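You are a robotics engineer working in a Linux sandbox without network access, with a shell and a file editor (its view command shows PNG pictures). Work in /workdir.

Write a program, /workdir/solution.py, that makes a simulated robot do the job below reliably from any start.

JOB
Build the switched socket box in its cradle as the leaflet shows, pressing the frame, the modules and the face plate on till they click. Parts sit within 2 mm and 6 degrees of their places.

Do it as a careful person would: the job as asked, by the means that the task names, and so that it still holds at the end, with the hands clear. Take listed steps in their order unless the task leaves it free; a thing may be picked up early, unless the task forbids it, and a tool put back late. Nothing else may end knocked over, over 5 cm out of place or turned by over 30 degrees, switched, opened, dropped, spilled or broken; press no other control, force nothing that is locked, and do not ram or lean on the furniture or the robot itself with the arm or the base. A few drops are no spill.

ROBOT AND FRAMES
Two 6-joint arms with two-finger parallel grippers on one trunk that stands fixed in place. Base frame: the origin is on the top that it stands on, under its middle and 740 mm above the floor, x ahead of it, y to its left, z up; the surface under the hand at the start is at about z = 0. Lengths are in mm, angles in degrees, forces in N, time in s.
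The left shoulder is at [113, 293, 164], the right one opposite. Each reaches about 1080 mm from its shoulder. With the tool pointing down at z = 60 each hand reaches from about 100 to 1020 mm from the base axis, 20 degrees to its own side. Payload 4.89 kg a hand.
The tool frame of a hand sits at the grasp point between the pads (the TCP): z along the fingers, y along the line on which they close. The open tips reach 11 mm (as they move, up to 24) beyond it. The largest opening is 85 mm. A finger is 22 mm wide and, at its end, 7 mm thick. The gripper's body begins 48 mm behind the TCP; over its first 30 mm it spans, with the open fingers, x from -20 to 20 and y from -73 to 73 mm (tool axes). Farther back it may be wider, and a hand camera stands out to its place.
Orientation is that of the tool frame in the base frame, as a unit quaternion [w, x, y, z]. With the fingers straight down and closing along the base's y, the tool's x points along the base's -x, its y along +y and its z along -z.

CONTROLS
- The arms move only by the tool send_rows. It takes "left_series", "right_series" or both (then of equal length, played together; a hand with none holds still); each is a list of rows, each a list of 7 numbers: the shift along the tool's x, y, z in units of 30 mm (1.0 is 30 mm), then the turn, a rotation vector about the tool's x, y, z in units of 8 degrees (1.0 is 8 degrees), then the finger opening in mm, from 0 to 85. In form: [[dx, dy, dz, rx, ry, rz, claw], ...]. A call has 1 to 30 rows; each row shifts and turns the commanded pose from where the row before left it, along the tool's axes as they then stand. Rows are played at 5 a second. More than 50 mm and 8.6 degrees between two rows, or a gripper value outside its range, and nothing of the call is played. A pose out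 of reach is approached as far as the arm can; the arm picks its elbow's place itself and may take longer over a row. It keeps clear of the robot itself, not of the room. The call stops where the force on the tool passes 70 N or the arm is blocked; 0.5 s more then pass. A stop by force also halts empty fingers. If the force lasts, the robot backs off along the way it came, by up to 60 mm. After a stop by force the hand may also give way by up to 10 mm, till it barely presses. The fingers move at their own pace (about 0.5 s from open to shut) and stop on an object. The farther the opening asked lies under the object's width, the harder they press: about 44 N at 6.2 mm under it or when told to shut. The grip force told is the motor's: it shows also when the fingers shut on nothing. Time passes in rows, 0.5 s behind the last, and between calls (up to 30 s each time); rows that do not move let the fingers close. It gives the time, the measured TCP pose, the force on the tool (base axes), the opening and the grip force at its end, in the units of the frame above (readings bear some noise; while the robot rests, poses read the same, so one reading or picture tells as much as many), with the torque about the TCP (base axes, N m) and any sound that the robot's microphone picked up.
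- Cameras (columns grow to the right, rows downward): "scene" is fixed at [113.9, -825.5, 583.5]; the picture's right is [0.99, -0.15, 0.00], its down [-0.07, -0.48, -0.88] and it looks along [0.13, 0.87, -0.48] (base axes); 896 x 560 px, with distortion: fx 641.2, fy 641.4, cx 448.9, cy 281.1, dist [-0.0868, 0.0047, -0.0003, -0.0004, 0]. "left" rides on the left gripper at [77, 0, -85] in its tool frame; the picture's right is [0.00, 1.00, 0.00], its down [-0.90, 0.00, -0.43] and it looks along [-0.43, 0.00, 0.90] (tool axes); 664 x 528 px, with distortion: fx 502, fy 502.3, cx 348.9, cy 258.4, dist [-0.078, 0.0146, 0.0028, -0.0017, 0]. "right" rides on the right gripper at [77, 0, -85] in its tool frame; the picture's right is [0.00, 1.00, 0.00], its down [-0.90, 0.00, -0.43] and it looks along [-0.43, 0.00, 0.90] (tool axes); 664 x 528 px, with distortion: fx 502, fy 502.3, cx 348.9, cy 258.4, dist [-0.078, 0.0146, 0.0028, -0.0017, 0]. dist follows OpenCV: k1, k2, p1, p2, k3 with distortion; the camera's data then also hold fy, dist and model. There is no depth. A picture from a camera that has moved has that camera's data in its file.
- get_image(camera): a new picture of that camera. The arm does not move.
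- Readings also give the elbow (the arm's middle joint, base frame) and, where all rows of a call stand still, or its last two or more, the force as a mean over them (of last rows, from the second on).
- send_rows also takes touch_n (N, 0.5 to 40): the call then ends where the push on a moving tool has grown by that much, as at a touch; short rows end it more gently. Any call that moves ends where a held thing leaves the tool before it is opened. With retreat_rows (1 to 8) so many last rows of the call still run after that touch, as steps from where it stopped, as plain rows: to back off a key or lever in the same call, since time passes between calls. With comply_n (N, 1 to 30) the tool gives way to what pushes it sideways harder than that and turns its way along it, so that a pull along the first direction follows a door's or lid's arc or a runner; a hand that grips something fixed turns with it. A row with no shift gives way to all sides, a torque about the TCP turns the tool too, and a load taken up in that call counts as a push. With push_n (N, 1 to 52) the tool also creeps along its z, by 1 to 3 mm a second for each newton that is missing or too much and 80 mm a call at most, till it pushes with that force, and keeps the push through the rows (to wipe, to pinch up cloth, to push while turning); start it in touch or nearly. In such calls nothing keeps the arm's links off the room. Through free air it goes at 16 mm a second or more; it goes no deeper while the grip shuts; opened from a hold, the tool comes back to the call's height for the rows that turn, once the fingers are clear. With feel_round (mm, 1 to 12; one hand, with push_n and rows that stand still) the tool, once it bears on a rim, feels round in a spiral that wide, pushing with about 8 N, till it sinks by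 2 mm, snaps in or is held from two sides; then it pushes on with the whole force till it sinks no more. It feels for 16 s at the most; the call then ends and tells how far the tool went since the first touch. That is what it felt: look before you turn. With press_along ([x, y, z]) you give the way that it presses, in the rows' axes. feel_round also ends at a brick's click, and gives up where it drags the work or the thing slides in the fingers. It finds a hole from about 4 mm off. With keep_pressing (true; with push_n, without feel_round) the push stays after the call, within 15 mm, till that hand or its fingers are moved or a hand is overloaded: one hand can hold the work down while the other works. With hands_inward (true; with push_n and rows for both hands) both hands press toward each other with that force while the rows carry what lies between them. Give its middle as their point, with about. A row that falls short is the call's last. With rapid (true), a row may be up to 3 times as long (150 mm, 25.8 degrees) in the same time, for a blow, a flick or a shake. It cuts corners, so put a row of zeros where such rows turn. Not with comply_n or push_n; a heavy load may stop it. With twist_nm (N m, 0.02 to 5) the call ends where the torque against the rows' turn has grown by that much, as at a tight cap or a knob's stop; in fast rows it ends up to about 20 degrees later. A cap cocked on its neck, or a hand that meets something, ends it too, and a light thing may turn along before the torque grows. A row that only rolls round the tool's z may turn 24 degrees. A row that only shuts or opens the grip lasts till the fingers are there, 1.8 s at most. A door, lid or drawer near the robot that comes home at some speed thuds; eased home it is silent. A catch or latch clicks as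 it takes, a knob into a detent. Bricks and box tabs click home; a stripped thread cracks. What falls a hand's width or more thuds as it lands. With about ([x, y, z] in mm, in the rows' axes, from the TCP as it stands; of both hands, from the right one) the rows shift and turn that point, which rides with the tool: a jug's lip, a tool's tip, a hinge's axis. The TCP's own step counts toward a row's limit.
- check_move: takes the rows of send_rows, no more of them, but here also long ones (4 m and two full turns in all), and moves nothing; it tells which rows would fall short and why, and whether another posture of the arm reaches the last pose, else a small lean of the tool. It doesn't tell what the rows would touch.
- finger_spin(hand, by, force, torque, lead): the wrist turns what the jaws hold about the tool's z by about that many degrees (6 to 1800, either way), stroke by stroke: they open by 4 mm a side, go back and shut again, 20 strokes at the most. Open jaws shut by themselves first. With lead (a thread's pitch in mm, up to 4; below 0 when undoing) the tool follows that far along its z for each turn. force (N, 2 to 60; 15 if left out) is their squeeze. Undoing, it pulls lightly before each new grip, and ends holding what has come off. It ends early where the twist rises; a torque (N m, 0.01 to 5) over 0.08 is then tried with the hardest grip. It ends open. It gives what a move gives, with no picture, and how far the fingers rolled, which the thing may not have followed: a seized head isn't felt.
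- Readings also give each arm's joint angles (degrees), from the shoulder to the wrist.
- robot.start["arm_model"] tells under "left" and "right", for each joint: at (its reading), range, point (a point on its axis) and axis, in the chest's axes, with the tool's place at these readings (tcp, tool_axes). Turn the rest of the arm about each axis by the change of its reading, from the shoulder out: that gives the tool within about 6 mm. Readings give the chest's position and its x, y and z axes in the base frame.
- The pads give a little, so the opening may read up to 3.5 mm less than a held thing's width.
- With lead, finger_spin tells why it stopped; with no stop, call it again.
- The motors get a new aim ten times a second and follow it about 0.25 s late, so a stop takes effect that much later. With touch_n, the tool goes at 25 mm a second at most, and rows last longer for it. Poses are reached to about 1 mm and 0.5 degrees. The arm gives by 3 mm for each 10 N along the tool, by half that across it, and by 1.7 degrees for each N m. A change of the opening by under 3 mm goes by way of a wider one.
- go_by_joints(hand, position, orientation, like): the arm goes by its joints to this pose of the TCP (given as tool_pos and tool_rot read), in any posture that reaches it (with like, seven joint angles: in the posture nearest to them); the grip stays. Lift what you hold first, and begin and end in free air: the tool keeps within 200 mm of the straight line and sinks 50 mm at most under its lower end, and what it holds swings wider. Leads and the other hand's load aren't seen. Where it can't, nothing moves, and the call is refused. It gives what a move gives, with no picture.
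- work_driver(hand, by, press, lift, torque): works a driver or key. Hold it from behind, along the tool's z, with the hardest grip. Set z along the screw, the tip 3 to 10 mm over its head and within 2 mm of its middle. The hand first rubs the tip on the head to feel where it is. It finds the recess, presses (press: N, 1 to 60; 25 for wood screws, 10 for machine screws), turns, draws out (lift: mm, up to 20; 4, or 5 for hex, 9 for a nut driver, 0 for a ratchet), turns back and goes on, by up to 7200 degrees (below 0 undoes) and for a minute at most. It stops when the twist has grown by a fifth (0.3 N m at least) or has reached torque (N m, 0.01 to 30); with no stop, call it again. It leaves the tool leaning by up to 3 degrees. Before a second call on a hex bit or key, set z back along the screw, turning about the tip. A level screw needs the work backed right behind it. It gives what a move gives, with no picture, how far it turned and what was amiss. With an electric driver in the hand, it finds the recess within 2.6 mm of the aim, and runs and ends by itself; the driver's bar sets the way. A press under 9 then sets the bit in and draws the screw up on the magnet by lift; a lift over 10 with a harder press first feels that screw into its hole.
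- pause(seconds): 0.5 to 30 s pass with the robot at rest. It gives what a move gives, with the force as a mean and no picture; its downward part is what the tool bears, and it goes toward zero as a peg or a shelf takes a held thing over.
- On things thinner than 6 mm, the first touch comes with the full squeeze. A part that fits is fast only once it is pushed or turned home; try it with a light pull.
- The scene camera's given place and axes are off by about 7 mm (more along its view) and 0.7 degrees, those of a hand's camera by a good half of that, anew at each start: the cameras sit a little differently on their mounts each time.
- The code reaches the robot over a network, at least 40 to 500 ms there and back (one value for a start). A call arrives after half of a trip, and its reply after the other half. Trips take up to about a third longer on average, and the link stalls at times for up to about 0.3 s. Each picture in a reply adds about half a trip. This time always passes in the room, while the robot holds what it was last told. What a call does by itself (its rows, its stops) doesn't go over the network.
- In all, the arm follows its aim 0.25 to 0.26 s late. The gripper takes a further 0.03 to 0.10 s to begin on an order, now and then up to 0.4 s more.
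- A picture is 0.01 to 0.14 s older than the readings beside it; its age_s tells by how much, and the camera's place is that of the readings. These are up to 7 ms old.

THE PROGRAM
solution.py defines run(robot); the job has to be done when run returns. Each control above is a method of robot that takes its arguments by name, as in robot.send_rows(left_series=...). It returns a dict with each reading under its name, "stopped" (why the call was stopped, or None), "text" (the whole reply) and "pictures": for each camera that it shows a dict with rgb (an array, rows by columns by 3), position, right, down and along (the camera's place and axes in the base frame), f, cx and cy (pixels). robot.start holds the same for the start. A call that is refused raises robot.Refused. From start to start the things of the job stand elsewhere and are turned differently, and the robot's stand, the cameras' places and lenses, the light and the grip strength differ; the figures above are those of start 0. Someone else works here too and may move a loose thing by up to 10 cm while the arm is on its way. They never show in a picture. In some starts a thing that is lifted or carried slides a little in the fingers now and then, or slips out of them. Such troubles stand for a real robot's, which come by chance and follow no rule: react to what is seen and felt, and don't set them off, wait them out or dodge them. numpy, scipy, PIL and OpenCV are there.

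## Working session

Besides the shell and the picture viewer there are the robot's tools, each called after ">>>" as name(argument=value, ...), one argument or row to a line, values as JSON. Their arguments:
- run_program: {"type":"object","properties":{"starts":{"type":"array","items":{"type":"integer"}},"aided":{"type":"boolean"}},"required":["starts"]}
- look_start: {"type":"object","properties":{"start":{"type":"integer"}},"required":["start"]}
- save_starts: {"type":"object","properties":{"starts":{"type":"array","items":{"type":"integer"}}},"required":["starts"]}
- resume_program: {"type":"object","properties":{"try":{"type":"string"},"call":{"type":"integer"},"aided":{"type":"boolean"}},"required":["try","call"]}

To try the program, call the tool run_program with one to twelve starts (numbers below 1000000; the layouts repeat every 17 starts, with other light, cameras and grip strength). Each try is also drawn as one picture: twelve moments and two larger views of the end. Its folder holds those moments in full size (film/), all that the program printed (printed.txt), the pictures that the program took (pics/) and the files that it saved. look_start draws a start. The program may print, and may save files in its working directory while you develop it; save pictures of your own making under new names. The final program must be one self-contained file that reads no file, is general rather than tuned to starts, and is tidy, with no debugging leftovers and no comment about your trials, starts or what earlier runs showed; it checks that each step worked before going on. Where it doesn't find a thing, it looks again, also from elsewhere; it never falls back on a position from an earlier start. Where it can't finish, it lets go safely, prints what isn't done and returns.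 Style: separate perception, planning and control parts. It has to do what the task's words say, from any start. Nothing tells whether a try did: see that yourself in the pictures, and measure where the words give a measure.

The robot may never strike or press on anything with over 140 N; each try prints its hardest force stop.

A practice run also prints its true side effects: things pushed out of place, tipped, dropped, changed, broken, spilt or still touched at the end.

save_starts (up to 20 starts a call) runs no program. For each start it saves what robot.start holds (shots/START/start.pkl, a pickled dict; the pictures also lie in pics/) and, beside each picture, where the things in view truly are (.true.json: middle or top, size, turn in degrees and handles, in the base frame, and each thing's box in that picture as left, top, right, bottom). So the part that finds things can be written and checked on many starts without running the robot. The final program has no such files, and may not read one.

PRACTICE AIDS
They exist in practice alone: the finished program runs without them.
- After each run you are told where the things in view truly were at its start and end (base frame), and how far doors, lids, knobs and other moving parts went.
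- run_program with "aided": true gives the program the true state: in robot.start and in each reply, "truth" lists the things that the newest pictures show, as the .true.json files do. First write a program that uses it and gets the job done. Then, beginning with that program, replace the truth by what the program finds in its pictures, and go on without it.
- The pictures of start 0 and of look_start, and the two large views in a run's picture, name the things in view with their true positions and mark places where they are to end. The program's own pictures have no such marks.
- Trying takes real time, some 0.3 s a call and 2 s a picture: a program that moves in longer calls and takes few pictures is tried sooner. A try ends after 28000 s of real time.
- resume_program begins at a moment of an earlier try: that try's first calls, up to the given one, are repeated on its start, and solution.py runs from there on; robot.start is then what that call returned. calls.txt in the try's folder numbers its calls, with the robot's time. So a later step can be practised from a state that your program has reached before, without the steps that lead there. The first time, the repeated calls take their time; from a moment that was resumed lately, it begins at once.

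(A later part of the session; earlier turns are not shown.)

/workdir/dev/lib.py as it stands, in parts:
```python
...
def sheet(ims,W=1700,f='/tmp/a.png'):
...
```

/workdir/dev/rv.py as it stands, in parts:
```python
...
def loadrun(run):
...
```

```bash
cd /workdir/dev; cat mkres.py xres.py fake.py build.py xdrop2.py; for r in 223 226 229 233; do echo $r; tail -2 ../runs/024_start$r/printed.txt; done; ./L 024_start223 520 600 | grep -v "no way" | head -50
```

```text
# mkres.py RUN VIEW -> xres.py : makes Job start from the state logged at that picture
from rv import *
import base64
run,n=sys.argv[1],int(sys.argv[2]); x=loadrun(run)[n]; start=int(run.split('start')[1])%17
s=pickle.load(open('/workdir/shots/%d/start.pkl'%start,'rb'))
pics={k:{q:v for q,v in p.items() if q!='rgb'} for k,p in s['pictures'].items()}
st=dict(x=dict(x,truth=None),model=s['arm_model'],pics=pics,tools={k:(s[k+'_tool_pos'],s[k+'_tool_rot']) for k in ('left','right')})
open('xres.py','w').write('''

# ---- practice: takes up the state of an earlier try
import base64, pickle
_ST = pickle.loads(base64.b64decode(%r))
_jinit = Job.__init__
def _resumed(self, robot):
    robot.start = dict(robot.start, arm_model=_ST['model'], pictures=_ST['pics']); robot.start.setdefault('chest position', [0, 0, 164.1])
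    _jinit(self, robot); x, h, b = _ST['x'], self.hands, self.bench
    for a in (h.arm, h.other):
        p, (w, i, j, k) = _ST['tools'][a.side]; a.mount = inverse(pose(Rotation.from_quat((i, j, k, w)).as_matrix(), p)) @ stated_pose(_ST['pics'][a.side])
    if h.arm.side != x['side']: h.arm, h.other = h.other, h.arm
    h.arm.mount, h.arm.calibrated, self.started = x['mount'], True, True
    kinds = {k.name: k for k, _ in LEAFLET_STEPS}
    b.shell, b.leaflet, b.done, b.board_turn, b.located = x['shell'], x['leaflet'], set(x['done']), np.eye(4), True
    b.loose = [Sighting(kinds[l[0]], *l[1:]) for l in x['loose']]
Job.__init__ = _resumed
'''%base64.b64encode(pickle.dumps(st)))


# ---- practice: takes up the state of an earlier try
import base64, pickle
_ST = pickle.loads(base64.b64decode(b'gASVch8AAAAAAAB9lCiMAXiUfZQojAFulEtKjARzaWRllIwFcmlnaHSUjAR0b29slIwWbnVtcHkuX2NvcmUubXVsdGlhcnJheZSMDF9yZWNvbnN0cnVjdJSTlIwFbnVtcHmUjAduZGFycmF5lJOUSwCFlEMBYpSHlFKUKEsBSwRLBIaUaAqMBWR0eXBllJOUjAJmOJSJiIeUUpQoSwOMATyUTk5OSv////9K/////0sAdJRiiUOA1ZRlRnsW4r//qn8bOQDqP8C92gSIPMI/ZmZmZmaOcEC7J+mKxinpP3NOdPw2p+I/iSDz2+Ewyr8AAAAAAIA3wIJ24v496c+/gCJjLyWzbb/DEHr4R/3uv5qZmZmZOVtAAAAAAAAAAAAAAAAAAAAAAAAAAAAAAAAAAAAAAAAA8D+UdJRijAVtb3VudJRoCWgMSwCFlGgOh5RSlChLAUsESwSGlGgWiUOAz4iVRUv4VL+haWxGK+fsv+zr+Uyod9u/m5y0yFWsU0Dx4V108f/vP7bgByBqxGW/hErj7DRhZT8/NzyMRsQIQLbJnCcQp2y/DKcgzo132798yP5EJefsP6St3EelHlTAAAAAAAAAAAAAAAAAAAAAAAAAAAAAAAAAAAAAAAAA8D+UdJRijAdvcGVuaW5nlEdAVUzMzMzMzYwFdHJ1dGiUTowFZm9jYWyUaAloDEsAhZRoDoeUUpQoSwFLAoWUaBaJQxAAAAAAAGB/QM3MzMzMZH9AlHSUYowGY2VudHJllGgJaAxLAIWUaA6HlFKUKEsBSwKFlGgWiUMQZmZmZmbOdUBmZmZmZiZwQJR0lGKMBGRpc3SUaAloDEsAhZRoDoeUUpQoSwFLBYWUaBaJQygrhxbZzvezv588LNSa5o0/x7q4jQbwZj9fB84ZUdpbvwAAAAAAAAAAlHSUYowFc2hlbGyUaAloDEsAhZRoDoeUUpQoSwFLBEsEhpRoFolDgHgqdTy0NWo/NutGQ/X/7z891AOKvnIOv7cc7vNA0nFAk/5gOfX/778N+pXxrTVqPybOIMzCUSq/aG7uuN2tUsDX4MPjfUsqvxt947DuyA4/P2NF9P//7z+mtAeaegoiQAAAAAAAAAAAAAAAAAAAAAAAAAAAAAAAAAAAAAAAAPA/lHSUYowFYm9hcmSUaAloDEsAhZRoDoeUUpQoSwFLBEsEhpRoFolDgDRrTkW0NWo/SaouRPX/7z8AAAAAAAAAALcc7vNA0nFASaouRPX/7780a05FtDVqPwAAAAAAAAAAaG7uuN2tUsAAAAAAAAAAAAAAAAAAAAAAAAAAAAAA8D8AAAAAAAAiQAAAAAAAAAAAAAAAAAAAAAAAAAAAAAAAAAAAAAAAAPA/lHSUYowHbGVhZmxldJRoCWgMSwCFlGgOh5RSlChLAUsESwSGlGgWiUOAAAAAAAAA8D8AAAAAAAAAAAAAAAAAAAAAAAAAAABgf0AAAAAAAAAAAAAAAAAAAPA/AAAAAAAAAAAAAAAAAABEwAAAAAAAAAAAAAAAAAAAAAAAAAAAAADwPwAAAAAAAAAAAAAAAAAAAAAAAAAAAAAAAAAAAAAAAAAAAAAAAAAA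8D+UdJRijARkb25llI+UjAVsb29zZZRdlCgojAVmcmFtZZRoCWgMSwCFlGgOh5RSlChLAUsESwSGlGgWiUOAXQlp8PnFXL9IVCg7/P/vvxJJozxpZ0e/lMq2bYIldkB3kGgv/P/vP7Fytiy+w1y/n6vHua5tSL/wmKeGyP9cQPBRkAYnY0g/zhfY/2FyR78LX+Dh/v/vP+2NMKiYgzNAAAAAAAAAAAAAAAAAAAAAAAAAAAAAAAAAAAAAAAAA8D+UdJRiRz/pPRa6mby9Rz/psdwOVYWvRz/wAAAAAAAAaAeMBnNjYWxhcpSTlGgTjAJmOJSJiIeUUpQoSwNoF05OTkr/////Sv////9LAHSUYkMIllfr9HxJekCUhpRSlIl0lCiMBnN3aXRjaJRoCWgMSwCFlGgOh5RSlChLAUsESwSGlGgWiUOANPagHdiu7j+UFG23/yvSv/hHNqbY/jw/u/1ocGlVdED/Wv3e/SvSP2QYzczXru4/5eF6V2kUTD/T9ZxocAZlwDWpBbm330W/FpcyzMHORr/R/1UG///vP5U9RxfO4SFAAAAAAAAAAAAAAAAAAAAAAAAAAAAAAAAAAAAAAAAA8D+UdJRiRz/otY2mNuoyRz/tS6fVL0R0Rz/wAAAAAAAAaFpoXUMIRuIh4M0Se0CUhpRSlIl0lCiMCmNvcmQgZW50cnmUaAloDEsAhZRoDoeUUpQoSwFLBEsEhpRoFolDgBCPNOTt4Li/0+eQXDnZ778ZpQGpsOUSv3jVTI8ggHBAtPLRXTnZ7z/IiK/b7eC4vz1q4Lh1AgC/RnU1tJsxO8CilBBzkoX4Pm1/r6LwlRO/Y9Fa/v//7z/gnzHhfxknQAAAAAAAAAAAAAAAAAAAAAAAAAAAAAAAAAAAAAAAAPA/lHSUYkc/0AHleQAAAEc/04150U2fp0c/7jTcgeNNyGhaaF1DCLNtzf1HN3lAlIaUUpSJdJQoaG5oCWgMSwCFlGgOh5RSlChLAUsESwSGlGgWiUOAMBNxE/MX5b6MpDZzP0XTP5zhfInTg+4/7vspZGeVckAU9w0+Dg4Cv8J2J4nTg+4/fotkcz9F079Nmtb82E41wI6Np////++/cCsY+AnOAr/lgyAtvBeqPqN0dobrejZAAAAAAAAAAAAAAAAAAAAAAAAAAAAAAAAAAAAAAAAA8D+UdJRiRz/Tjt++1+dTRz/PVuuZJBvbRz/sdQdQdQdQaFpoXUMIM0tYAJYNeUCUhpRSlIl0lCiMBm91dGxldJRoCWgMSwCFlGgOh5RSlChLAUsESwSGlGgWiUOAtGQVdA32ej+JGid+0v/vvw94LnYJjzE/v/l0H4iJgEAShk5m0v/vPxihpxIq9no/H0FBc1UmOj/ygtRwJfJ5QKrG+tfGQzq/A+55AuBiMT9hG/7B///vPwCOAOaUvcu/AAAAAAAAAAAAAAAAAAAAAAAAAAAAAAAAAAAAAAAA8D+UdJRiRz/b48M7V/V/Rz/XAcL2bQLlRz/p7Y/0p1t7aFpoXUMIwQJM0TfCfkCUhpRSlIl0lChog2gJaAxLAIWUaA6HlFKUKEsBSwRLBIaUaBaJQ4ABEFn7R+mSv3CiYFWa/u8/GttkSNOR9T6moT8Cp5VwQG4EYFWa/u8/JZmPAkjpkj9+u6Z2EWf1vvN+tKj0D4FAg20VaBzM9b4Jrw8vsiv1Pt9Kxv///++/Ms71fjUjO0AAAAAAAAAAAAAAAAAAAAAAAAAAAAAAAAAAAAAAAADwP5R0lGJHP+OC49fKjR5HP43mPpy8SK5HP+1zU9Voh5NoWmhdQwiiHiVfBVSAQJSGlFKUiXSUKGhjaAloDEsAhZRoDoeUUpQoSwFLBEsEhpRoFolDgAwW/srJImm/lae9IPb/7z+UwfAhQGLAPtYCd6YXw29AhLS5IPb/7z/4ixTNySJpPzJ084y+Z+C+KRc/APIFgED6E8Uh8WrgvjjlzImvLsA+XYj7////778TkncdbuY9QAAAAAAAAAAAAAAAAAAAAAAAAAAAAAAAAAAAAAAAAPA/lHSUYkc/5EKic5Itjkc/hkbf7YmUckc/1fMGydffamhaaF1DCHvidAcMS39AlIaUUpSJdJQoaG5oCWgMSwCFlGgOh5RSlChLAUsESwSGlGgWiUOAkAaTwX2Q0L+h/p1vMgyRPBW/SEfd6O4/0IxyAZGYckAVv0hH3ejuv9fccEKIRXK8kAaTwX2Q0L8/OKtMRKOBQAAAAAAAAAAAAAAAAAAA8L8HXBQzJqaRPM3MzMzMzBBAAAAAAAAAAAAAAAAAAAAAAAAAAAAAAAAAAAAAAAAA8D+UdJRiRz/mGk7FFFFFRwAAAAAAAAAARz/cv6hikRzAaFpoXUMIDpTiYIJRgUCUhpRSlIl0lCho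g2gJaAxLAIWUaA6HlFKUKEsBSwRLBIaUaBaJQ4AMniP/fKu9v1YwZbYJzsa/DhNS59NE7z9aSPWuUzZWwG4G3EVQfJU/UH6cue9877/uw6VFaaXGv+mGWzGYmG1AOyH4vfrG7z+dpnXIPfLDvhOpEMD0Jr4/cKmuUIzVIEAAAAAAAAAAAAAAAAAAAAAAAAAAAAAAAAAAAAAAAADwP5R0lGJHP9xhwj9CJV5HP76WuGrKrRBHP+QBQzxKfuVoWmhdQwj/95uuyDR/QJSGlFKUiXSUKGhuaAloDEsAhZRoDoeUUpQoSwFLBEsEhpRoFolDgEaIRK4p59K/DKFVNoaS7r+yz7wo9zg2v0tncmkp0mdAKp2wSoaS7j9RmCvlKefSv+MZE7y/Gx0/5nsUaHvrV0B7sJiPOQgrv2PTxZ3sFDO/+kDT3f//7z8ATFZGKMCSPwAAAAAAAAAAAAAAAAAAAAAAAAAAAAAAAAAAAAAAAPA/lHSUYkc/5Gz36Rl6ikc/6+I5drohQkc/8AAAAAAAAGhaaF1DCDtCdqgqGnxAlIaUUpSJdJQojApmYWNlIHBsYXRllGgJaAxLAIWUaA6HlFKUKEsBSwRLBIaUaBaJQ4DmL1ILRcajv8Idf7Hh+e+/uncCHq48VL//ScOF+uV5QLQgnrDi+e8/3FcFLiTGo79e0nSNe3NKv6ummjWhUnDAYT0RIkLeSD9hDgLck7tUvyQIjLf9/+8/qiESCVTWI0AAAAAAAAAAAAAAAAAAAAAAAAAAAAAAAAAAAAAAAADwP5R0lGJHP+0ou0SSSSVHP+32ON3Sej5HP/AAAAAAAABoWmhdQwjJwICCpaV6QJSGlFKUiXSUKGhjaAloDEsAhZRoDoeUUpQoSwFLBEsEhpRoFolDgAy1ovyYU+C/qgNPDYyF679DfIISI2pTv3matZ8fZnpA0FzQEY2F6z9ZYiUGlVPgv9AfBGC+5Fm/0l0dS6guSMATU0LbkrpIP+HDnJiY6F2/0vSY6Pv/7z+oMCcxOLAhQAAAAAAAAAAAAAAAAAAAAAAAAAAAAAAAAAAAAAAAAPA/lHSUYkc/5E2skfpR9Ec/6BrsjfK22Uc/8AAAAAAAAGhaaF1DCNRjzRsxHX5AlIaUUpSJdJQoaINoCWgMSwCFlGgOh5RSlChLAUsESwSGlGgWiUOA44Gvcpdl5T+mbRPwX8vnv+ZHkswMfTa/hxgdsen5ekAQeBfkX8vnPzqPAZqWZeU/DzwEq4U7Sz8KW2oQo/tjwLvXurJBdjm/O+J4aOuRSr9YRv0m///vPwbbLwe48CFAAAAAAAAAAAAAAAAAAAAAAAAAAAAAAAAAAAAAAAAA8D+UdJRiRz/qhldD5mC/Rz/uKKnMoVkGRz/wAAAAAAAAaFpoXUMIV/8GoEqme0CUhpRSlIl0lChog2gJaAxLAIWUaA6HlFKUKEsBSwRLBIaUaBaJQ4B3esRcfODvP3VI/FDxbra/wfVPVPE0I7+kwZP2OtBpQIHqlCTxbrY/HfSAYXzg7z9ZgtfDjM4TvxWdMgFqBnTA304szTEAJD9fw9IHTF0QP10VtPj//+8/wM9cla4fyL8AAAAAAAAAAAAAAAAAAAAAAAAAAAAAAAAAAAAAAADwP5R0lGJHP+xZ24tIDENHP+7mYl0//RNHP/AAAAAAAABoWmhdQwg7+bfatGN6QJSGlFKUiXSUKIwOdGVybWluYWwgYmxvY2uUaAloDEsAhZRoDoeUUpQoSwFLBEsEhpRoFolDgNpar8bNX1U/Pq+P1P3/778CvjBziNtDv+o3pS+itXFAo4nOM/7/7z/YixT7hF9VP3KO02pWbR0/ljz2vVanRMBysdMMRzgdv/bfRtPB3EO/IWoJmv//7z9IpdQpffsmQAAAAAAAAAAAAAAAAAAAAAAAAAAAAAAAAAAAAAAAAPA/lHSUYkc/2EXVx7lhGkc/5cDKRRMDhEc/8AAAAAAAAGhaaF1DCHxEtlM+DHJAlIaUUpSJdJQoaG5oCWgMSwCFlGgOh5RSlChLAUsESwSGlGgWiUOAtWKpl+oawr+hEPMSn63vv73SRtVVvl+/DeHbFMF1dkCqsZq/oq3vP2mi+kvfGsK/DB+FRH28Sr9kblexAg1CwBjuQRDNfEE/IrD6BVmoYL9jTqRd+//vP4AyZRp9wSFAAAAAAAAAAAAAAAAAAAAAAAAAAAAAAAAAAAAAAAAA8D+UdJRiRz/m5qtJc/31Rz/vETj8oOY8Rz/wAAAAAAAAaFpoXUMIcoACYdPvc0CUhpRSlIl0lGWMBGhvbGSUTowEZmlsZZSMLS93b3JrZGlyL3J1bnMvMDE4X3N0YXJ0MTM5L3BpY3MvMDkwX3JpZ2h0LnBuZ5R1jAVtb2RlbJR9lCiMBGxl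ZnSUfZQojAJhdJRdlChHQEJhR64UeuFHQDGj1wo9cKRHAAAAAAAAAABHQFTVHrhR64VHQFk+uFHrhR9HQFaAo9cKPXFHQEJj1wo9cKRljAVyYW5nZZRdlChdlChHwGVAAAAAAABHQGVAAAAAAABlXZQoR8BXwAAAAAAAR0BcAAAAAAAAZV2UKEcAAAAAAAAAAEcAAAAAAAAAAGVdlChHQAAAAAAAAABHQGSAAAAAAABlXZQoR8BQgAAAAAAAR0BxEAAAAAAAZV2UKEfAZUAAAAAAAEdAZUAAAAAAAGVdlChHwGXgAAAAAABHQGXgAAAAAABlZYwFcG9pbnSUXZQoXZQoR0BOAAAAAAAAR0B6QAAAAAAARwAAAAAAAAAAZV2UKEfANpmZmZmZmkdAc1ZmZmZmZkcAAAAAAAAAAGVdlChHwDaZmZmZmZpHQHNWZmZmZmZHAAAAAAAAAABlXZQoR0Bj4AAAAAAAR0B1FMzMzMzNR0B5UAAAAAAAZV2UKEdAfTTMzMzMzUdAWsAAAAAAAEdAdKZmZmZmZmVdlChHQHh0zMzMzM1HQBTMzMzMzM1HQHSmZmZmZmZlXZQoR0B9eAAAAAAAR8BLTMzMzMzNR0BszMzMzMzNZWWMBGF4aXOUXZQoXZQoRwAAAAAAAAAARwAAAAAAAAAAR7/wAAAAAAAAZV2UKEc/4yYXwb2lEkc/6aNuLrHEM0cAAAAAAAAAAGVdlChHAAAAAAAAAABHAAAAAAAAAABHAAAAAAAAAABlXZQoRz/jJhfBvaUSRz/po24uscQzRwAAAAAAAAAAZV2UKEe/4yYXwb2lEke/6aNuLrHEM0cAAAAAAAAAAGVdlChHP+mjbi6xxDNHv+MmF8G9pRJHPxo24uscQy1lXZQoR78qNuLrHEMtR78aNuLrHEMtRz/wAAAAAAAAZWWMBnNsaWRlc5RdlCiJiYmJiYmJZYwDdGNwlF2UKEdAfXgAAAAAAEfAS0zMzMzMzUdAVhmZmZmZmmWMCXRvb2xfYXhlc5RdlChdlChHv/AAAAAAAABHvzOpKjBVMmFHvyo24uscQy1lXZQoR78zqSowVTJhRz/wAAAAAAAARz8aNuLrHEMtZV2UKEc/Kjbi6xxDLUc/Gjbi6xxDLUe/8AAAAAAAAGVldYwFcmlnaHSUfZQoagUBAABdlChHwEElHrhR64VHwDsHrhR64UhHAAAAAAAAAABHQF3oUeuFHrhHQFcmZmZmZmZHQFaAAAAAAABHwEEnrhR64UhlagcBAABdlChdlChHwGVAAAAAAABHQGVAAAAAAABlXZQoR8BXwAAAAAAAR0BcAAAAAAAAZV2UKEcAAAAAAAAAAEcAAAAAAAAAAGVdlChHQAAAAAAAAABHQGSAAAAAAABlXZQoR8BQgAAAAAAAR0BxEAAAAAAAZV2UKEfAZUAAAAAAAEdAZUAAAAAAAGVdlChHwGXgAAAAAABHQGXgAAAAAABlZWoQAQAAXZQoXZQoR0BOAAAAAAAAR8B6QAAAAAAARwAAAAAAAAAAZV2UKEdAYTZmZmZmZkfAcyAAAAAAAEcAAAAAAAAAAGVdlChHQGE2ZmZmZmZHwHMgAAAAAABHAAAAAAAAAABlXZQoR8BX5mZmZmZmR8BzFmZmZmZmR0B3qZmZmZmaZV2UKEdAbHzMzMzMzUfAgHAAAAAAAEdAdozMzMzMzWVdlChHQHK2ZmZmZmZHwHpRmZmZmZpHQHaMzMzMzM1lXZQoR0B34ZmZmZmaR8B91mZmZmZmR0BwTMzMzMzNZWVqGQEAAF2UKF2UKEcAAAAAAAAAAEcAAAAAAAAAAEc/8AAAAAAAAGVdlChHP+IHX2/SH/NHP+pwOvt+kQBHAAAAAAAAAABlXZQoRwAAAAAAAAAARwAAAAAAAAAARwAAAAAAAAAAZV2UKEc/4gdfb9If80c/6nA6+36RAEcAAAAAAAAAAGVdlChHv+IHX2/SH/NHv+pwOvt+kQBHAAAAAAAAAABlXZQoR7/qcDr7fpEARz/iB19v0h/zR78aNuLrHEMtZV2UKEc/Gjbi6xxDLUcAAAAAAAAAAEe/8AAAAAAAAGVlaiIBAABdlCiJiYmJiYmJZWokAQAAXZQoR0B34ZmZmZmaR8B91mZmZmZmR0BdszMzMzMzZWomAQAAXZQoXZQoR7/wAAAAAAAAR78zqSowVTJhR78aNuLrHEMtZV2UKEe/M6kqMFUyYUc/8AAAAAAAAEcAAAAAAAAAAGVdlChHPxo24uscQy1HAAAAAAAAAABHv/AAAAAAAABlZXV1jARwaWNzlH2UKIwFc2NlbmWUfZQojAhwb3NpdGlvbpRoCWgMSwCFlGgOh5RSlChLAUsDhZRoE4wCZjiUiYiHlFKUKEsDaBdOTk5K////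/0r/////SwB0lGKJQxhmZmZmZgZTQM3MzMzM7G7AMzMzMzPTj0CUdJRijAVyaWdodJRoCWgMSwCFlGgOh5RSlChLAUsDhZRqVwEAAIlDGFkXt9EA3uw/QKTfvg6c278AAAAAAAAAAJR0lGKMBGRvd26UaAloDEsAhZRoDoeUUpQoSwFLA4WUalcBAACJQxhvgQTFjzHbvx04Z0Rpb+y/Njy9UpYhxr+UdJRijAVhbG9uZ5RoCWgMSwCFlGgOh5RSlChLAUsDhZRqVwEAAIlDGPAWSFD8GLM/K4cW2c73wz+jkjoBTYTvv5R0lGKMAWaUR0CDKmZmZmZmjAJjeJRHQHwOZmZmZmaMAmN5lEdAcZGZmZmZmowCZnmUR0CDLMzMzMzNjARkaXN0lGgJaAxLAIWUaA6HlFKUKEsBSwWFlGpXAQAAiUMo8fRKWYY4tr9VwaikTkBzP2EyVTAqqTO/LUMc6+I2Or8AAAAAAAAAAJR0lGKMBW1vZGVslIwGcmFkaWFslIwFYWdlX3OURz+9cKPXCj1xdWorAQAAfZQojAhwb3NpdGlvbpRoCWgMSwCFlGgOh5RSlChLAUsDhZRqVwEAAIlDGJqZmZmZIXNAMzMzMzPTfcAzMzMzMwN3QJR0lGKMBXJpZ2h0lGgJaAxLAIWUaA6HlFKUKEsBSwOFlGpXAQAAiUMYLUMc6+I2Oj8AAAAAAADwPy1DHOviNiq/lHSUYowEZG93bpRoCWgMSwCFlGgOh5RSlChLAUsDhZRqVwEAAIlDGP8h/fZ14Ow/LUMc6+I2Kr/zjlN0JJfbP5R0lGKMBWFsb25nlGgJaAxLAIWUaA6HlFKUKEsBSwOFlGpXAQAAiUMY845TdCSX2z8tQxzr4jY6v/8h/fZ14Oy/lHSUYmpwAQAAR0B/YAAAAAAAjAJjeJRHQHXOZmZmZmaMAmN5lEdAcCZmZmZmZowCZnmUR0B/ZMzMzMzNjARkaXN0lGgJaAxLAIWUaA6HlFKUKEsBSwWFlGpXAQAAiUMoK4cW2c73s7+fPCzUmuaNP8e6uI0G8GY/XwfOGVHaW78AAAAAAAAAAJR0lGKMBW1vZGVslIwGcmFkaWFslIwFYWdlX3OURz+8rAgxJul5dWoDAQAAfZQojAhwb3NpdGlvbpRoCWgMSwCFlGgOh5RSlChLAUsDhZRqVwEAAIlDGGZmZmZmvnhAZmZmZmZmS8AAAAAAAAh1QJR0lGKMBXJpZ2h0lGgJaAxLAIWUaA6HlFKUKEsBSwOFlGpXAQAAiUMYLUMc6+I2Kr8AAAAAAADwPy1DHOviNjq/lHSUYowEZG93bpRoCWgMSwCFlGgOh5RSlChLAUsDhZRqVwEAAIlDGFkXt9EA3uw/LUMc6+I2Oj8EVg4tsp3bP5R0lGKMBWFsb25nlGgJaAxLAIWUaA6HlFKUKEsBSwOFlGpXAQAAiUMYBFYOLbKd2z8tQxzr4jYqv1kXt9EA3uy/lHSUYmpwAQAAR0B/YAAAAAAAjAJjeJRHQHXOZmZmZmaMAmN5lEdAcCZmZmZmZowCZnmUR0B/ZMzMzMzNjARkaXN0lGgJaAxLAIWUaA6HlFKUKEsBSwWFlGpXAQAAiUMoK4cW2c73s7+fPCzUmuaNP8e6uI0G8GY/XwfOGVHaW78AAAAAAAAAAJR0lGKMBW1vZGVslIwGcmFkaWFslIwFYWdlX3OURz+7peNT987ZdXWMBXRvb2xzlH2UKIwEbGVmdJRdlChHQH12ZmZmZmZHwEszMzMzMzNHQG+MzMzMzM1lXZQoRwAAAAAAAAAARwAAAAAAAAAARz/wAAAAAAAARwAAAAAAAAAAZYaUjAVyaWdodJRdlChHQHfjMzMzMzNHwH3RmZmZmZpHQHGuZmZmZmZlXZQoRwAAAAAAAAAARwAAAAAAAAAARz/wAAAAAAAARwAAAAAAAAAAZYaUdXUu'))
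_jinit = Job.__init__
def _resumed(self, robot):
    robot.start = dict(robot.start, arm_model=_ST['model'], pictures=_ST['pics']); robot.start.setdefault('chest position', [0, 0, 164.1])
    _jinit(self, robot); x, h, b = _ST['x'], self.hands, self.bench
    for a in (h.arm, h.other):
        p, (w, i, j, k) = _ST['tools'][a.side]; a.mount = inverse(pose(Rotation.from_quat((i, j, k, w)).as_matrix(), p)) @ stated_pose(_ST['pics'][a.side])
    if h.arm.side != x['side']: h.arm, h.other = h.other, h.arm
    h.arm.mount, h.arm.calibrated, self.started = x['mount'], True, True
    kinds = {k.name: k for k, _ in LEAFLET_STEPS}
    b.shell, b.leaflet, b.done, b.board_turn, b.located = x['shell'], x['leaflet'], set(x['done']), np.eye(4), True
    b.loose = [Sighting(kinds[l[0]], *l[1:]) for l in x['loose']]
Job.__init__ = _resumed
from rv import *
import json
class Fake:
    """kinematics only"""
    class Refused(Exception): pass
    def __init__(s,start):
        s.start=pickle.load(open('/workdir/shots/%d/start.pkl'%start,'rb')); s.calls=0; s.rows=0
        s.state={k:v for k,v in s.start.items() if k!='pictures'}
        s.kin={k:Kinematics(s.start['arm_model'][k],np.array(s.start['chest position'])) for k in ('left','right')}
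        s.tool={}
        for k in s.kin:
            w,x,y,z=s.start[k+'_tool_rot']; s.tool[k]=pose(Rotation.from_quat((x,y,z,w)).as_matrix(),s.start[k+'_tool_pos'])
    def send_rows(s,**kw):
        s.calls+=1
        for k in s.kin:
            for r in kw.get(k+'_series',[]):
                s.rows+=1
                s.tool[k]=s.tool[k]@twist(np.r_[np.array(r[:3])*30,np.array(r[3:6])*8]); s.state[k+'_opening']=r[6]
            x,y,z,w=Rotation.from_matrix(s.tool[k][:3,:3]).as_quat(); s.state[k+'_tool_rot']=[w,x,y,z]; s.state[k+'_tool_pos']=s.tool[k][:3,3]
            j=s.kin[k].joints(s.tool[k])
            if j is not None: s.state[k+'_joint angles']=np.insert(j,2,0)
        return dict(s.state,stopped=None,text='')
    def check_move(s,**kw): return dict(text='ok')
    def get_image(s,camera): return dict(pictures=s.start['pictures'])
def truth(start):
    T={}
    for f in glob.glob('/workdir/shots/%d/pics/*.true.json'%start):
        d=json.load(open(f))
        for t in (d if isinstance(d,list) else d.get('things',d.get('truth'))):
            L=T.setdefault(t['name'],[])
            if not any(np.linalg.norm(np.subtract(u['centre'],t['centre']))<3 for u in L): L.append(t)
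    return T
def setup(start):
    r=Fake(start); j=Job(r); T=truth(start); b=j.bench; j.hands.draw_in()
    c=T['socket back shell'][0]['centre'] if 'socket back shell' in T else np.round((np.array(T['grey mounting frame'][0]['centre'])-(25,190,0)-(230,-125,0))/50)*50+(185,-125,0); b.shell=shift(c[0],c[1],9)@turn('z',-90); b.board_turn=np.eye(4); b.located=True
    t=T.get('socket leaflet',[dict(centre=np.array(c)+(330,0,0),yaw=-90)])[0]; b.leaflet=shift(*t['centre'][:2],0)@turn('z',t['yaw']+90)@shift(-97)
    b.loose=[Sighting(NAME[n],truepose(t),.9,.9,1,200,True) for n in NAME for t in T.get(n,[])]
    return r,j,T
def restore(run,n):
    R=loadrun(run); x=R[n]; start=int(run.split('start')[1])%17
    r=Fake(start); j=Job(r); h=j.hands
    if h.arm.side!=x['side']: h.arm,h.other=h.other,h.arm
    for a,t in ((h.arm,x['tool']),(h.other,h.other.kinematics.forward(PARKED)[0])):
        r.tool[a.side]=t; a.read(r.send_rows()); a.aim=a.tool; a.mount=x['mount']; a.calibrated=True
    b=bench_of(x); j.bench.__dict__.update({k:getattr(b,k) for k in ('shell','board_turn','leaflet','done','loose','located')})
    return r,j,R
import glob,sys,os
d=os.path.dirname(os.path.abspath(__file__))
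s=''.join(open(f).read() for f in sorted(glob.glob(d+'/src/*.py')))
if 'clean' not in sys.argv: s+=open(d+'/debug.py').read()
for a in sys.argv[1:]:
    if a.endswith('.py'): s+=open(d+'/'+a).read()
open(d+'/../solution.py','w').write(s); compile(s,'solution.py','exec'); print(len(s.splitlines()),'lines')


# ---- practice experiment: lets the upper parts go over the box to exercise the recovery
_ins, _dropped = Hands.insert, set()
SETBACKS_PER_STEP = 6
def _insert(self, step):
    rng = np.random.default_rng(int(abs(self.bench.shell[0, 3]) * 1000) + step)
    if step in (3, 4, 6, 7, 8) and step not in _dropped:
        _dropped.add(step)
        kind = LEAFLET_STEPS[step][0]
        for _ in range(10):
            far = rng.choice([1.5, 6.0, 25.0])
            off = np.r_[rng.uniform(-far, far, 2), kind.lead_in + rng.uniform(12, 30)]
            goal = shift(*off) @ turned_in_place(self.over_seat(step, 0.0), turn('z', rng.uniform(-far, far)))
            if self.travel(goal): break
        _log('DROP', step, off)
        self.arm.set_claw(self.hold.width + 10); self.arm.set_claw(self.hold.width - SQUEEZE)
        if far < 5: self.bench.begun.add(step)
        self.check_hold()
    return _ins(self, step)
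Hands.insert = _insert
223
Setback: the face plate does not come to stand upright.
Not fitted: face plate.
226
Setback: the face plate is not in its place.
The socket box is built.
229
Setback: there is no way to take hold of the face plate.
Not fitted: face plate.
233
Setback: there is no way to take hold of the face plate.
Not fitted: face plate.
 523 841 examined [V520 V523] <face plate [370. -38. 17.] t180 c0.74 e0.71 s1.0 I>h84.1 T[ 0.2 0.3 -0.4] yaw-96 tilt180
 523 841 pick <face plate [370. -38. 17.] t180 c0.74 e0.71 s1.0 I> G(w60 g74 a0 [-0. 0. -6.] rest[ 0. 0. -1.])
 526 849 part V526 True [<face plate [370. -38. 16.] t180 c0.80 e0.65 s1.0>] h84.1 T[ 0. 0.3 -1.2] yaw-96 tilt180
 532 858 hold V532 q0.52/0.52 in tool [ 0.1 -0.1 12.7] pitch-0.5 h84.3 T[ 0.5 -0.3 -1.1] yaw-95 tilt180
 532 858 picked True left 59.9
 532 858 lay_down P[ 0. 0. 15.] z[ 0. -0. -1.] h0.0
 535 864 hold V535 q0.54/0.60 in tool [ 0.1 -0.1 12.7] pitch-0.5 h60.3 T[-0.3 0.2 -0.4] yaw-119 tilt180
 536 868 ! row 9 (left) [] [110.6, -120.7, 19.6] [0.3, 0.3, 0.4] 59.9
 536 868 let_go 16.0
 538 871 inspect <face plate [ 110. -120. 8.] t180 c0.50 e0.50 s1.0>
 544 876 examined [V541 V544] <face plate [ 111. -120. 8.] t180 c0.65 e0.77 s1.0 I>h60.4 T[-0.3 0.6 -0.3] yaw-119 tilt180
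 544 876 pick <face plate [ 111. -120. 8.] t180 c0.65 e0.77 s1.0 I> G(w60 g74 a0 [-0. 0. -6.] rest[ 0. 0. -1.])
 547 885 part V547 True [<face plate [ 111. -121. 7.] t180 c0.82 e0.66 s1.0>] h60.4 T[-0.3 0.4 -1.1] yaw-119 tilt180
 552 892 hold V552 q0.54/0.53 in tool [-0.2 -0.1 13.1] pitch-0.2 h60.3 T[-0.3 0.2 -0.1] yaw-120 tilt180
 552 892 picked True left 60.2
 552 892 lay_down P[ 0. 0. 15.] z[ 0. -0. -1.] h0.0
 555 895 hold V555 q0.55/0.58 in tool [-0.2 -0.1 13.1] pitch-0.2 h60.3 T[ 0.5 0.2 -0.8] yaw-120 tilt180
 556 899 ! row 11 (left) [] [110.0, -120.1, 19.7] [0.8, 0.0, -0.7] 60.2
 556 899 let_go 16.0
 558 902 inspect <face plate [ 110. -120. 8.] t180 c0.50 e0.50 s1.0>
 564 907 examined [V561 V564] <face plate [ 110. -120. 8.] t180 c0.65 e0.78 s1.0 I>h60.2 
 564 907 pick <face plate [ 110. -120. 8.] t180 c0.65 e0.78 s1.0 I> G(w60 g74 a0 [-0. 0. -6.] rest[ 0. 0. -1.])
 567 916 part V567 True [<face plate [ 110. -120. 7.] t180 c0.82 e0.64 s1.0>] h60.2 
 572 923 hold V572 q0.52/0.52 in tool [ 0.2 -0.1 13.3] pitch-0.1 h60.0 T[ 0.2 0.6 -0.2] yaw-120 tilt180
 572 923 picked True left 59.9
 572 923 lay_down P[ 0. 0. 15.] z[ 0. -0. -1.] h0.0
 575 926 hold V575 q0.54/0.60 in tool [ 0.2 -0.1 13.3] pitch-0.1 h60.5 T[-0.1 0.2 -0.5] yaw-119 tilt180
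 576 930 ! row 11 (left) [] [109.5, -120.5, 20.5] [-0.2, 0.0, 0.9] 59.9
 576 930 let_go 16.0
 578 933 inspect <face plate [ 110. -120. 8.] t180 c0.50 e0.50 s1.0>
 584 939 examined [V581 V584] <face plate [ 109. -120. 7.] t180 c0.66 e0.78 s1.0 I>h60.6 T[-0.6 -0.2 -0.5] yaw-119 tilt180
 584 939 pick <face plate [ 109. -120. 7.] t180 c0.66 e0.78 s1.0 I> G(w60 g74 a0 [-0. 0. -6.] rest[ 0. 0. -1.])
 587 949 part V587 True [<face plate [ 109. -120. 7.] t180 c0.83 e0.64 s1.0>] h60.6 T[-0.6 -0.3 -1.2] yaw-119 tilt180
 591 955 hold V591 q0.52/0.57 in tool [ 0.6 -0.1 14. ] pitch-0.5 h60.4 T[-0.5 0.2 -0.8] yaw-119 tilt180
 591 955 picked True left 60.0
 591 955 lay_down P[ 0. 0. 15.] z[ 0. -0. -1.] h0.0
 594 960 hold V594 q0.55/0.61 in tool [ 0.6 -0.1 14. ] pitch-0.5 h60.4 T[-0.4 -0.1 -0.3] yaw-119 tilt179
 595 963 ! row 10 (left) [] [110.2, -121.4, 21.9] [-0.6, -0.5, 0.5] 60.0
 595 963 let_go 16.0
 597 966 inspect <face plate [ 110. -120. 8.] t180 c0.50 e0.50 s1.0>
```

```bash
cd /workdir/dev; for r in 229 233; do grep -A14 "DROP 8" ../runs/024_start$r/log.txt | grep -v "no way P" | cut -c1-210; grep examined ../runs/024_start$r/log.txt | tail -1 | cut -c1-200; done; python3 - <<'EOF'
from rv import *
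ims=[]
for r in ('024_start229','024_start233'):
    R=loadrun(r); ns=sorted(R)[-2:]
    for n in ns:
        im=cv2.imread(R[n]['file'])[...,::-1].copy(); cv2.putText(im,r+' %d'%n,(5,20),0,.7,(255,255,0),2); ims.append(im)
sheet(ims,W=1328)
EOF
```

```text
 456   660  DROP 8 [-18.3  15.2  28.4]
 458   663  SETBACK Setback('the face plate has slipped out of the fingers')
 462   667    sought None
 462   667  secure 8
 468   674     shell V468 q0.53 P[285.7 -24.4   9.2] z[0. 0. 1.] h-90.3
 468   674     state 8 [V465 V468] ASTRAY <face plate [283. -23.  43.] t4 c-0.38 e0.14 s0.9> <face plate [283. -20.  41.] t13 c-0.22 e0.21 s0.8> [ -5.4  -3.9  -5.6 -10.8   6.6   4.8] TRUE grey mounting frame!! 
 468   674  SETBACK Setback('the face plate is not in its place')
 468   674  fetch 8
 468   674   inspect <face plate [239. -15.  20.] t0 c0.59 e0.38 s0.7>
 474   682      examined [V471 V474]
 489   702     sought <face plate [231. -11.  45.] t151 c0.12 e0.49 s1.0>
 489   702   inspect <face plate [231. -11.  45.] t151 c0.12 e0.49 s1.0>
 495   709      examined [V492 V495] <face plate [241. -14.  20.] t180 c0.71 e0.49 s0.6>h65.2 TRUE  err[  6.1  -0.6 -15.1] yaw-112 tilt48
 495   709   inspect <face plate [241. -14.  20.] t180 c0.71 e0.49 s0.6>
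 501   716      examined [V498 V501] <face plate [235. -13.  36.] t49 c0.58 e0.84 s1.0 I>h67.5 TRUE  err[-0.2  0.   0.7] yaw-112 tilt48
 591   832      examined [V588 V591] <face plate [235. -13.  36.] t48 c0.59 e0.81 s1.0 I>h67.5 TRUE  err[-0.   0.4  1. ] yaw-112 tilt48
 464   855  DROP 8 [-10.3  19.9  26.6]
 466   858  SETBACK Setback('the face plate has slipped out of the fingers')
 470   863    sought None
 470   863  secure 8
 476   871     shell V476 q0.56 P[235.8 -74.4   8.9] z[ 0. -0.  1.] h-89.7
 476   871     state 8 [V473 V476] ASTRAY <face plate [232. -73.  50.] t1 c-0.28 e0.21 s1.0> <face plate [233. -67.  47.] t27 c0.01 e0.32 s0.8> [ -3.9  -6.4   0.4 -26.5 -12.3  -6.3] TRUE grey mounting frame!! e
 476   871  SETBACK Setback('the face plate is not in its place')
 476   871  fetch 8
 476   871   inspect <face plate [200. -66.  20.] t0 c0.52 e0.41 s0.7>
 482   881      examined [V479 V482] <face plate [204. -66.  20.] t180 c0.56 e0.44 s0.5 I>h88.4 TRUE  err[  9.4   0.2 -17.1] yaw88 tilt53
 482   881  SETBACK Setback('there is no way to take hold of the face plate')
 482   881  fetch 8
 482   881   inspect <face plate [204. -66.  20.] t180 c0.56 e0.44 s0.5>
 488   918      examined [V485 V488] <face plate [203. -60.  20.] t0 c0.60 e0.43 s0.5 I>h88.4 TRUE black cord entry!! err[ -3.9 -14.4 -10.4] yaw90 tilt0
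 488   918  SETBACK Setback('there is no way to take hold of the face plate')
 512   994      examined [V509 V512] <face plate [200. -65.  28.] t32 c0.53 e0.50 s0.9 I>h88.2 TRUE  err[ 5.   0.5 -8.7] yaw88 tilt53
```

View /tmp/a.png

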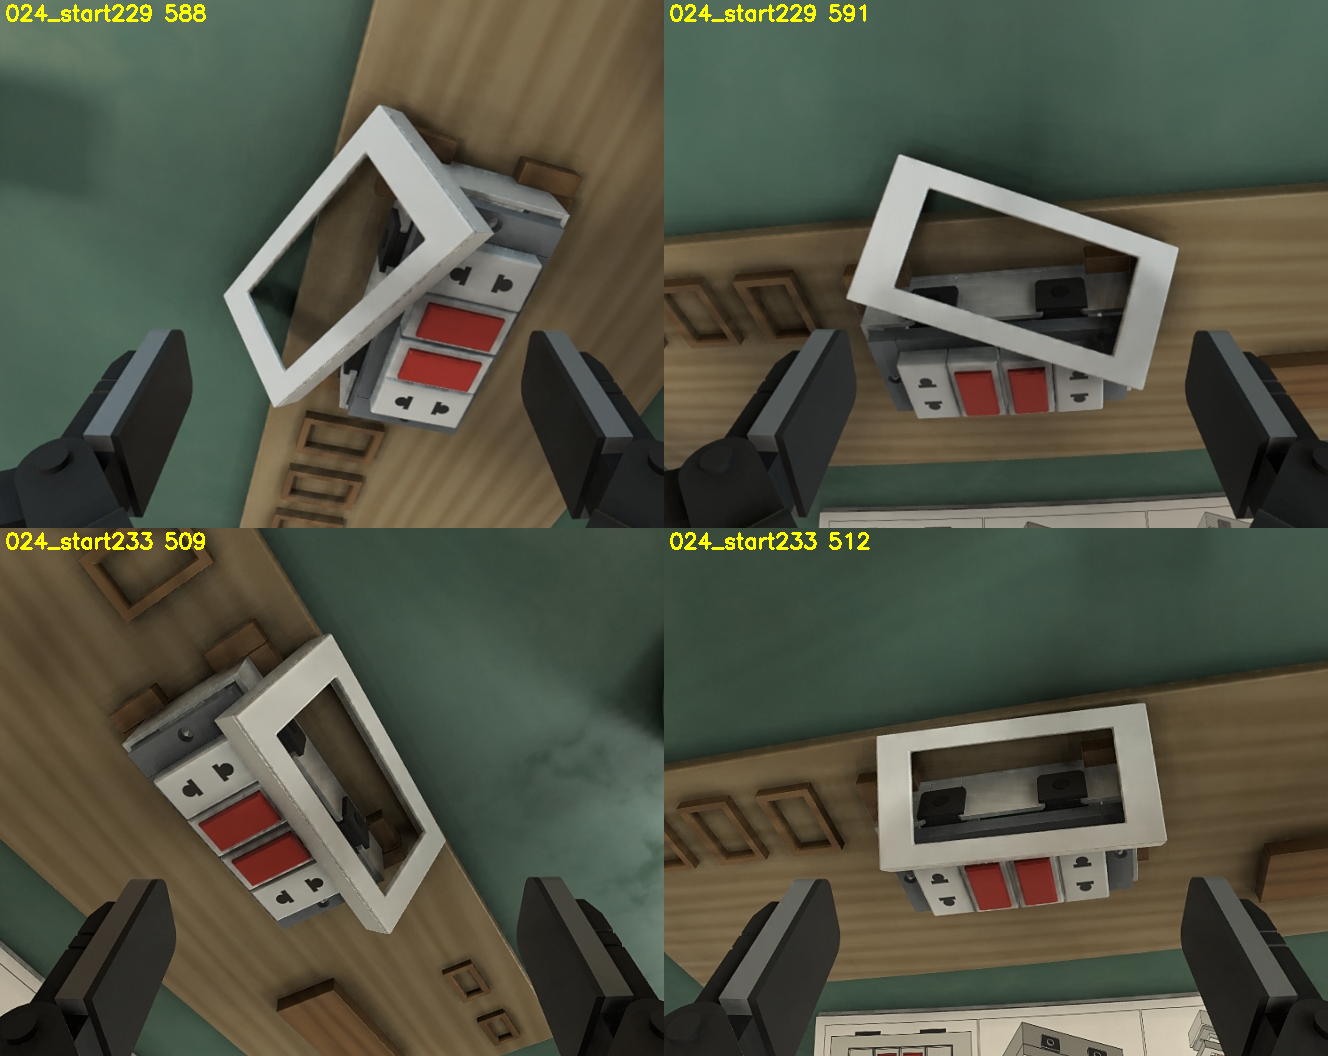

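```bash
cd /workdir/dev; rm -rf src_026; cp -r src src_026; sed -n 1,121p src/10_shapes.py | grep -n "class Shape" -A45 | head -80; cat t8.py
```

```text
39:class Shape:
40-    """A rigid thing made of convex solids, each given by its corners and its material."""
41-
42-    def __init__(self, solids, spacing=2.0):
43-        self.solids, self.spacing = solids, spacing
44-        self.corners = np.vstack([points for points, _ in solids])
45-        self.low, self.high = self.corners.min(axis=0), self.corners.max(axis=0)
46-        self.middle, self.half = (self.low + self.high) / 2, (self.high - self.low) / 2
47-        self.hulls = [ConvexHull(points) for points, _ in solids]
48-        planes = [hull.equations[np.unique(hull.equations.round(4) + 0.0, axis=0, return_index=True)[1]] for hull in self.hulls]
49-        self.planes = np.vstack(planes)
50-        self.plane_solid = np.repeat(np.arange(len(solids)), [len(faces) for faces in planes])
51-        self.first_plane = np.searchsorted(self.plane_solid, np.arange(len(solids)))
52-        self.materials = np.array([material for _, material in solids])
53-
54-    def cast(self, origins, rays):
55-        """Where rays first meet the shape: distance (infinite for a miss), material and face normal."""
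56-        slopes = rays @ self.planes[:, :3].T + 1e-9
57-        distances = -(origins @ self.planes[:, :3].T + self.planes[:, 3]) / slopes
58-        entries = np.where(slopes < 0.0, distances, -np.inf)
59-        enter = np.maximum.reduceat(entries, self.first_plane, axis=1)
60-        leave = np.minimum.reduceat(np.where(slopes > 0.0, distances, np.inf), self.first_plane, axis=1)
61-        enter[(enter > leave) | (enter < 0.0)] = np.inf
62-        solid = enter.argmin(axis=1)
63-        face = np.where(self.plane_solid == solid[:, None], entries, -np.inf).argmax(axis=1)
64-        return enter.min(axis=1), self.materials[solid], self.planes[face, :3]
65-
66-    @cached_property
67-    def edges(self):
68-        """Points along the solids' edges, with the direction of each."""
69-        points, directions = [], []
70-        for hull in self.hulls:
71-            for face, corner in itertools.product(range(len(hull.simplices)), range(3)):
72-                other = hull.neighbors[face, corner]
73-                start, end = hull.points[np.delete(hull.simplices[face], corner)]
74-                length = np.linalg.norm(end - start)
75-                if other > face and length > 1.2 and hull.equations[face, :3] @ hull.equations[other, :3] < 0.99:
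76-                    count = max(int(length / self.spacing), 1)
77-                    points.append(start + (np.arange(count)[:, None] + 0.5) / count * (end - start))
78-                    directions.append(np.tile((end - start) / length, (count, 1)))
79-        return np.vstack(points), np.vstack(directions)
80-
81-    @cached_property
82-    def skin(self):
83-        """Points spread over the outside, with the area that each stands for as a vector along its normal, and materials."""
84-        counts = np.ceil(2 * self.half / self.spacing).astype(int)
from fake import *
k,n=map(int,sys.argv[-1].split('/'))
cs=[(223,169,172),(224,236,239),(226,169,172),(228,200,203),(229,169,172),(233,161,164),(233,571,574),(233,633,636),(234,173,176),(235,176,179),(237,195,198),(240,324,327),(240,578,581),(240,650,662),(224,450,465),(234,354,354),(234,451,451)]
for s,i,jn in cs[k::n]:
    r,j,R=restore('023_start%d'%s,jn); b=j.bench; h=j.hands; vs=[view(R[i]),view(R[jn])]; b.track_shell(vs[1]); step=len(b.done); K=LEAFLET_STEPS[step][0]
    ts=[t for t in R[jn]['truth'] if NAME.get(t['name']) is K and np.linalg.norm(t['centre']-b.shell[:3,3])<90]
    t=max(ts,key=lambda t:t['centre'][2]); b.loose=[p for p in b.loose if not b.on_box(p)]
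    p=scrutinise([Evidence(v,b.scene()) for v in vs],np.array(t['centre']),b.kinds_left()); b.note(p); out=[]
    for arm in (h.arm,h.other):
        t0=time.time(); sp=h.space(arm)
        f=len(list(itertools.islice(fitting_grasps(sp,p,step,b.seat(step),arm.tool),4))) if p.tilt<42 else '-'
        g=len(list(itertools.islice(rolling_grasps(sp,b,p),3))) if f in (0,'-') else '-'
        sl=len(list(itertools.islice(sliding_paths(sp,p),1))) if g==0 else '-'
        out.append('fit %s roll %s slide %s %.0fs'%(f,g,sl,time.time()-t0))
    print('x',s,i,p.kind.name,apply(inverse(b.shell),p.middle).round(),(p.middle-t['centre']).round(),'t%.0f/%.0f c%.2f e%.2f'%(p.tilt,t['tilt'],p.colours,p.edges),*out,flush=True)
```

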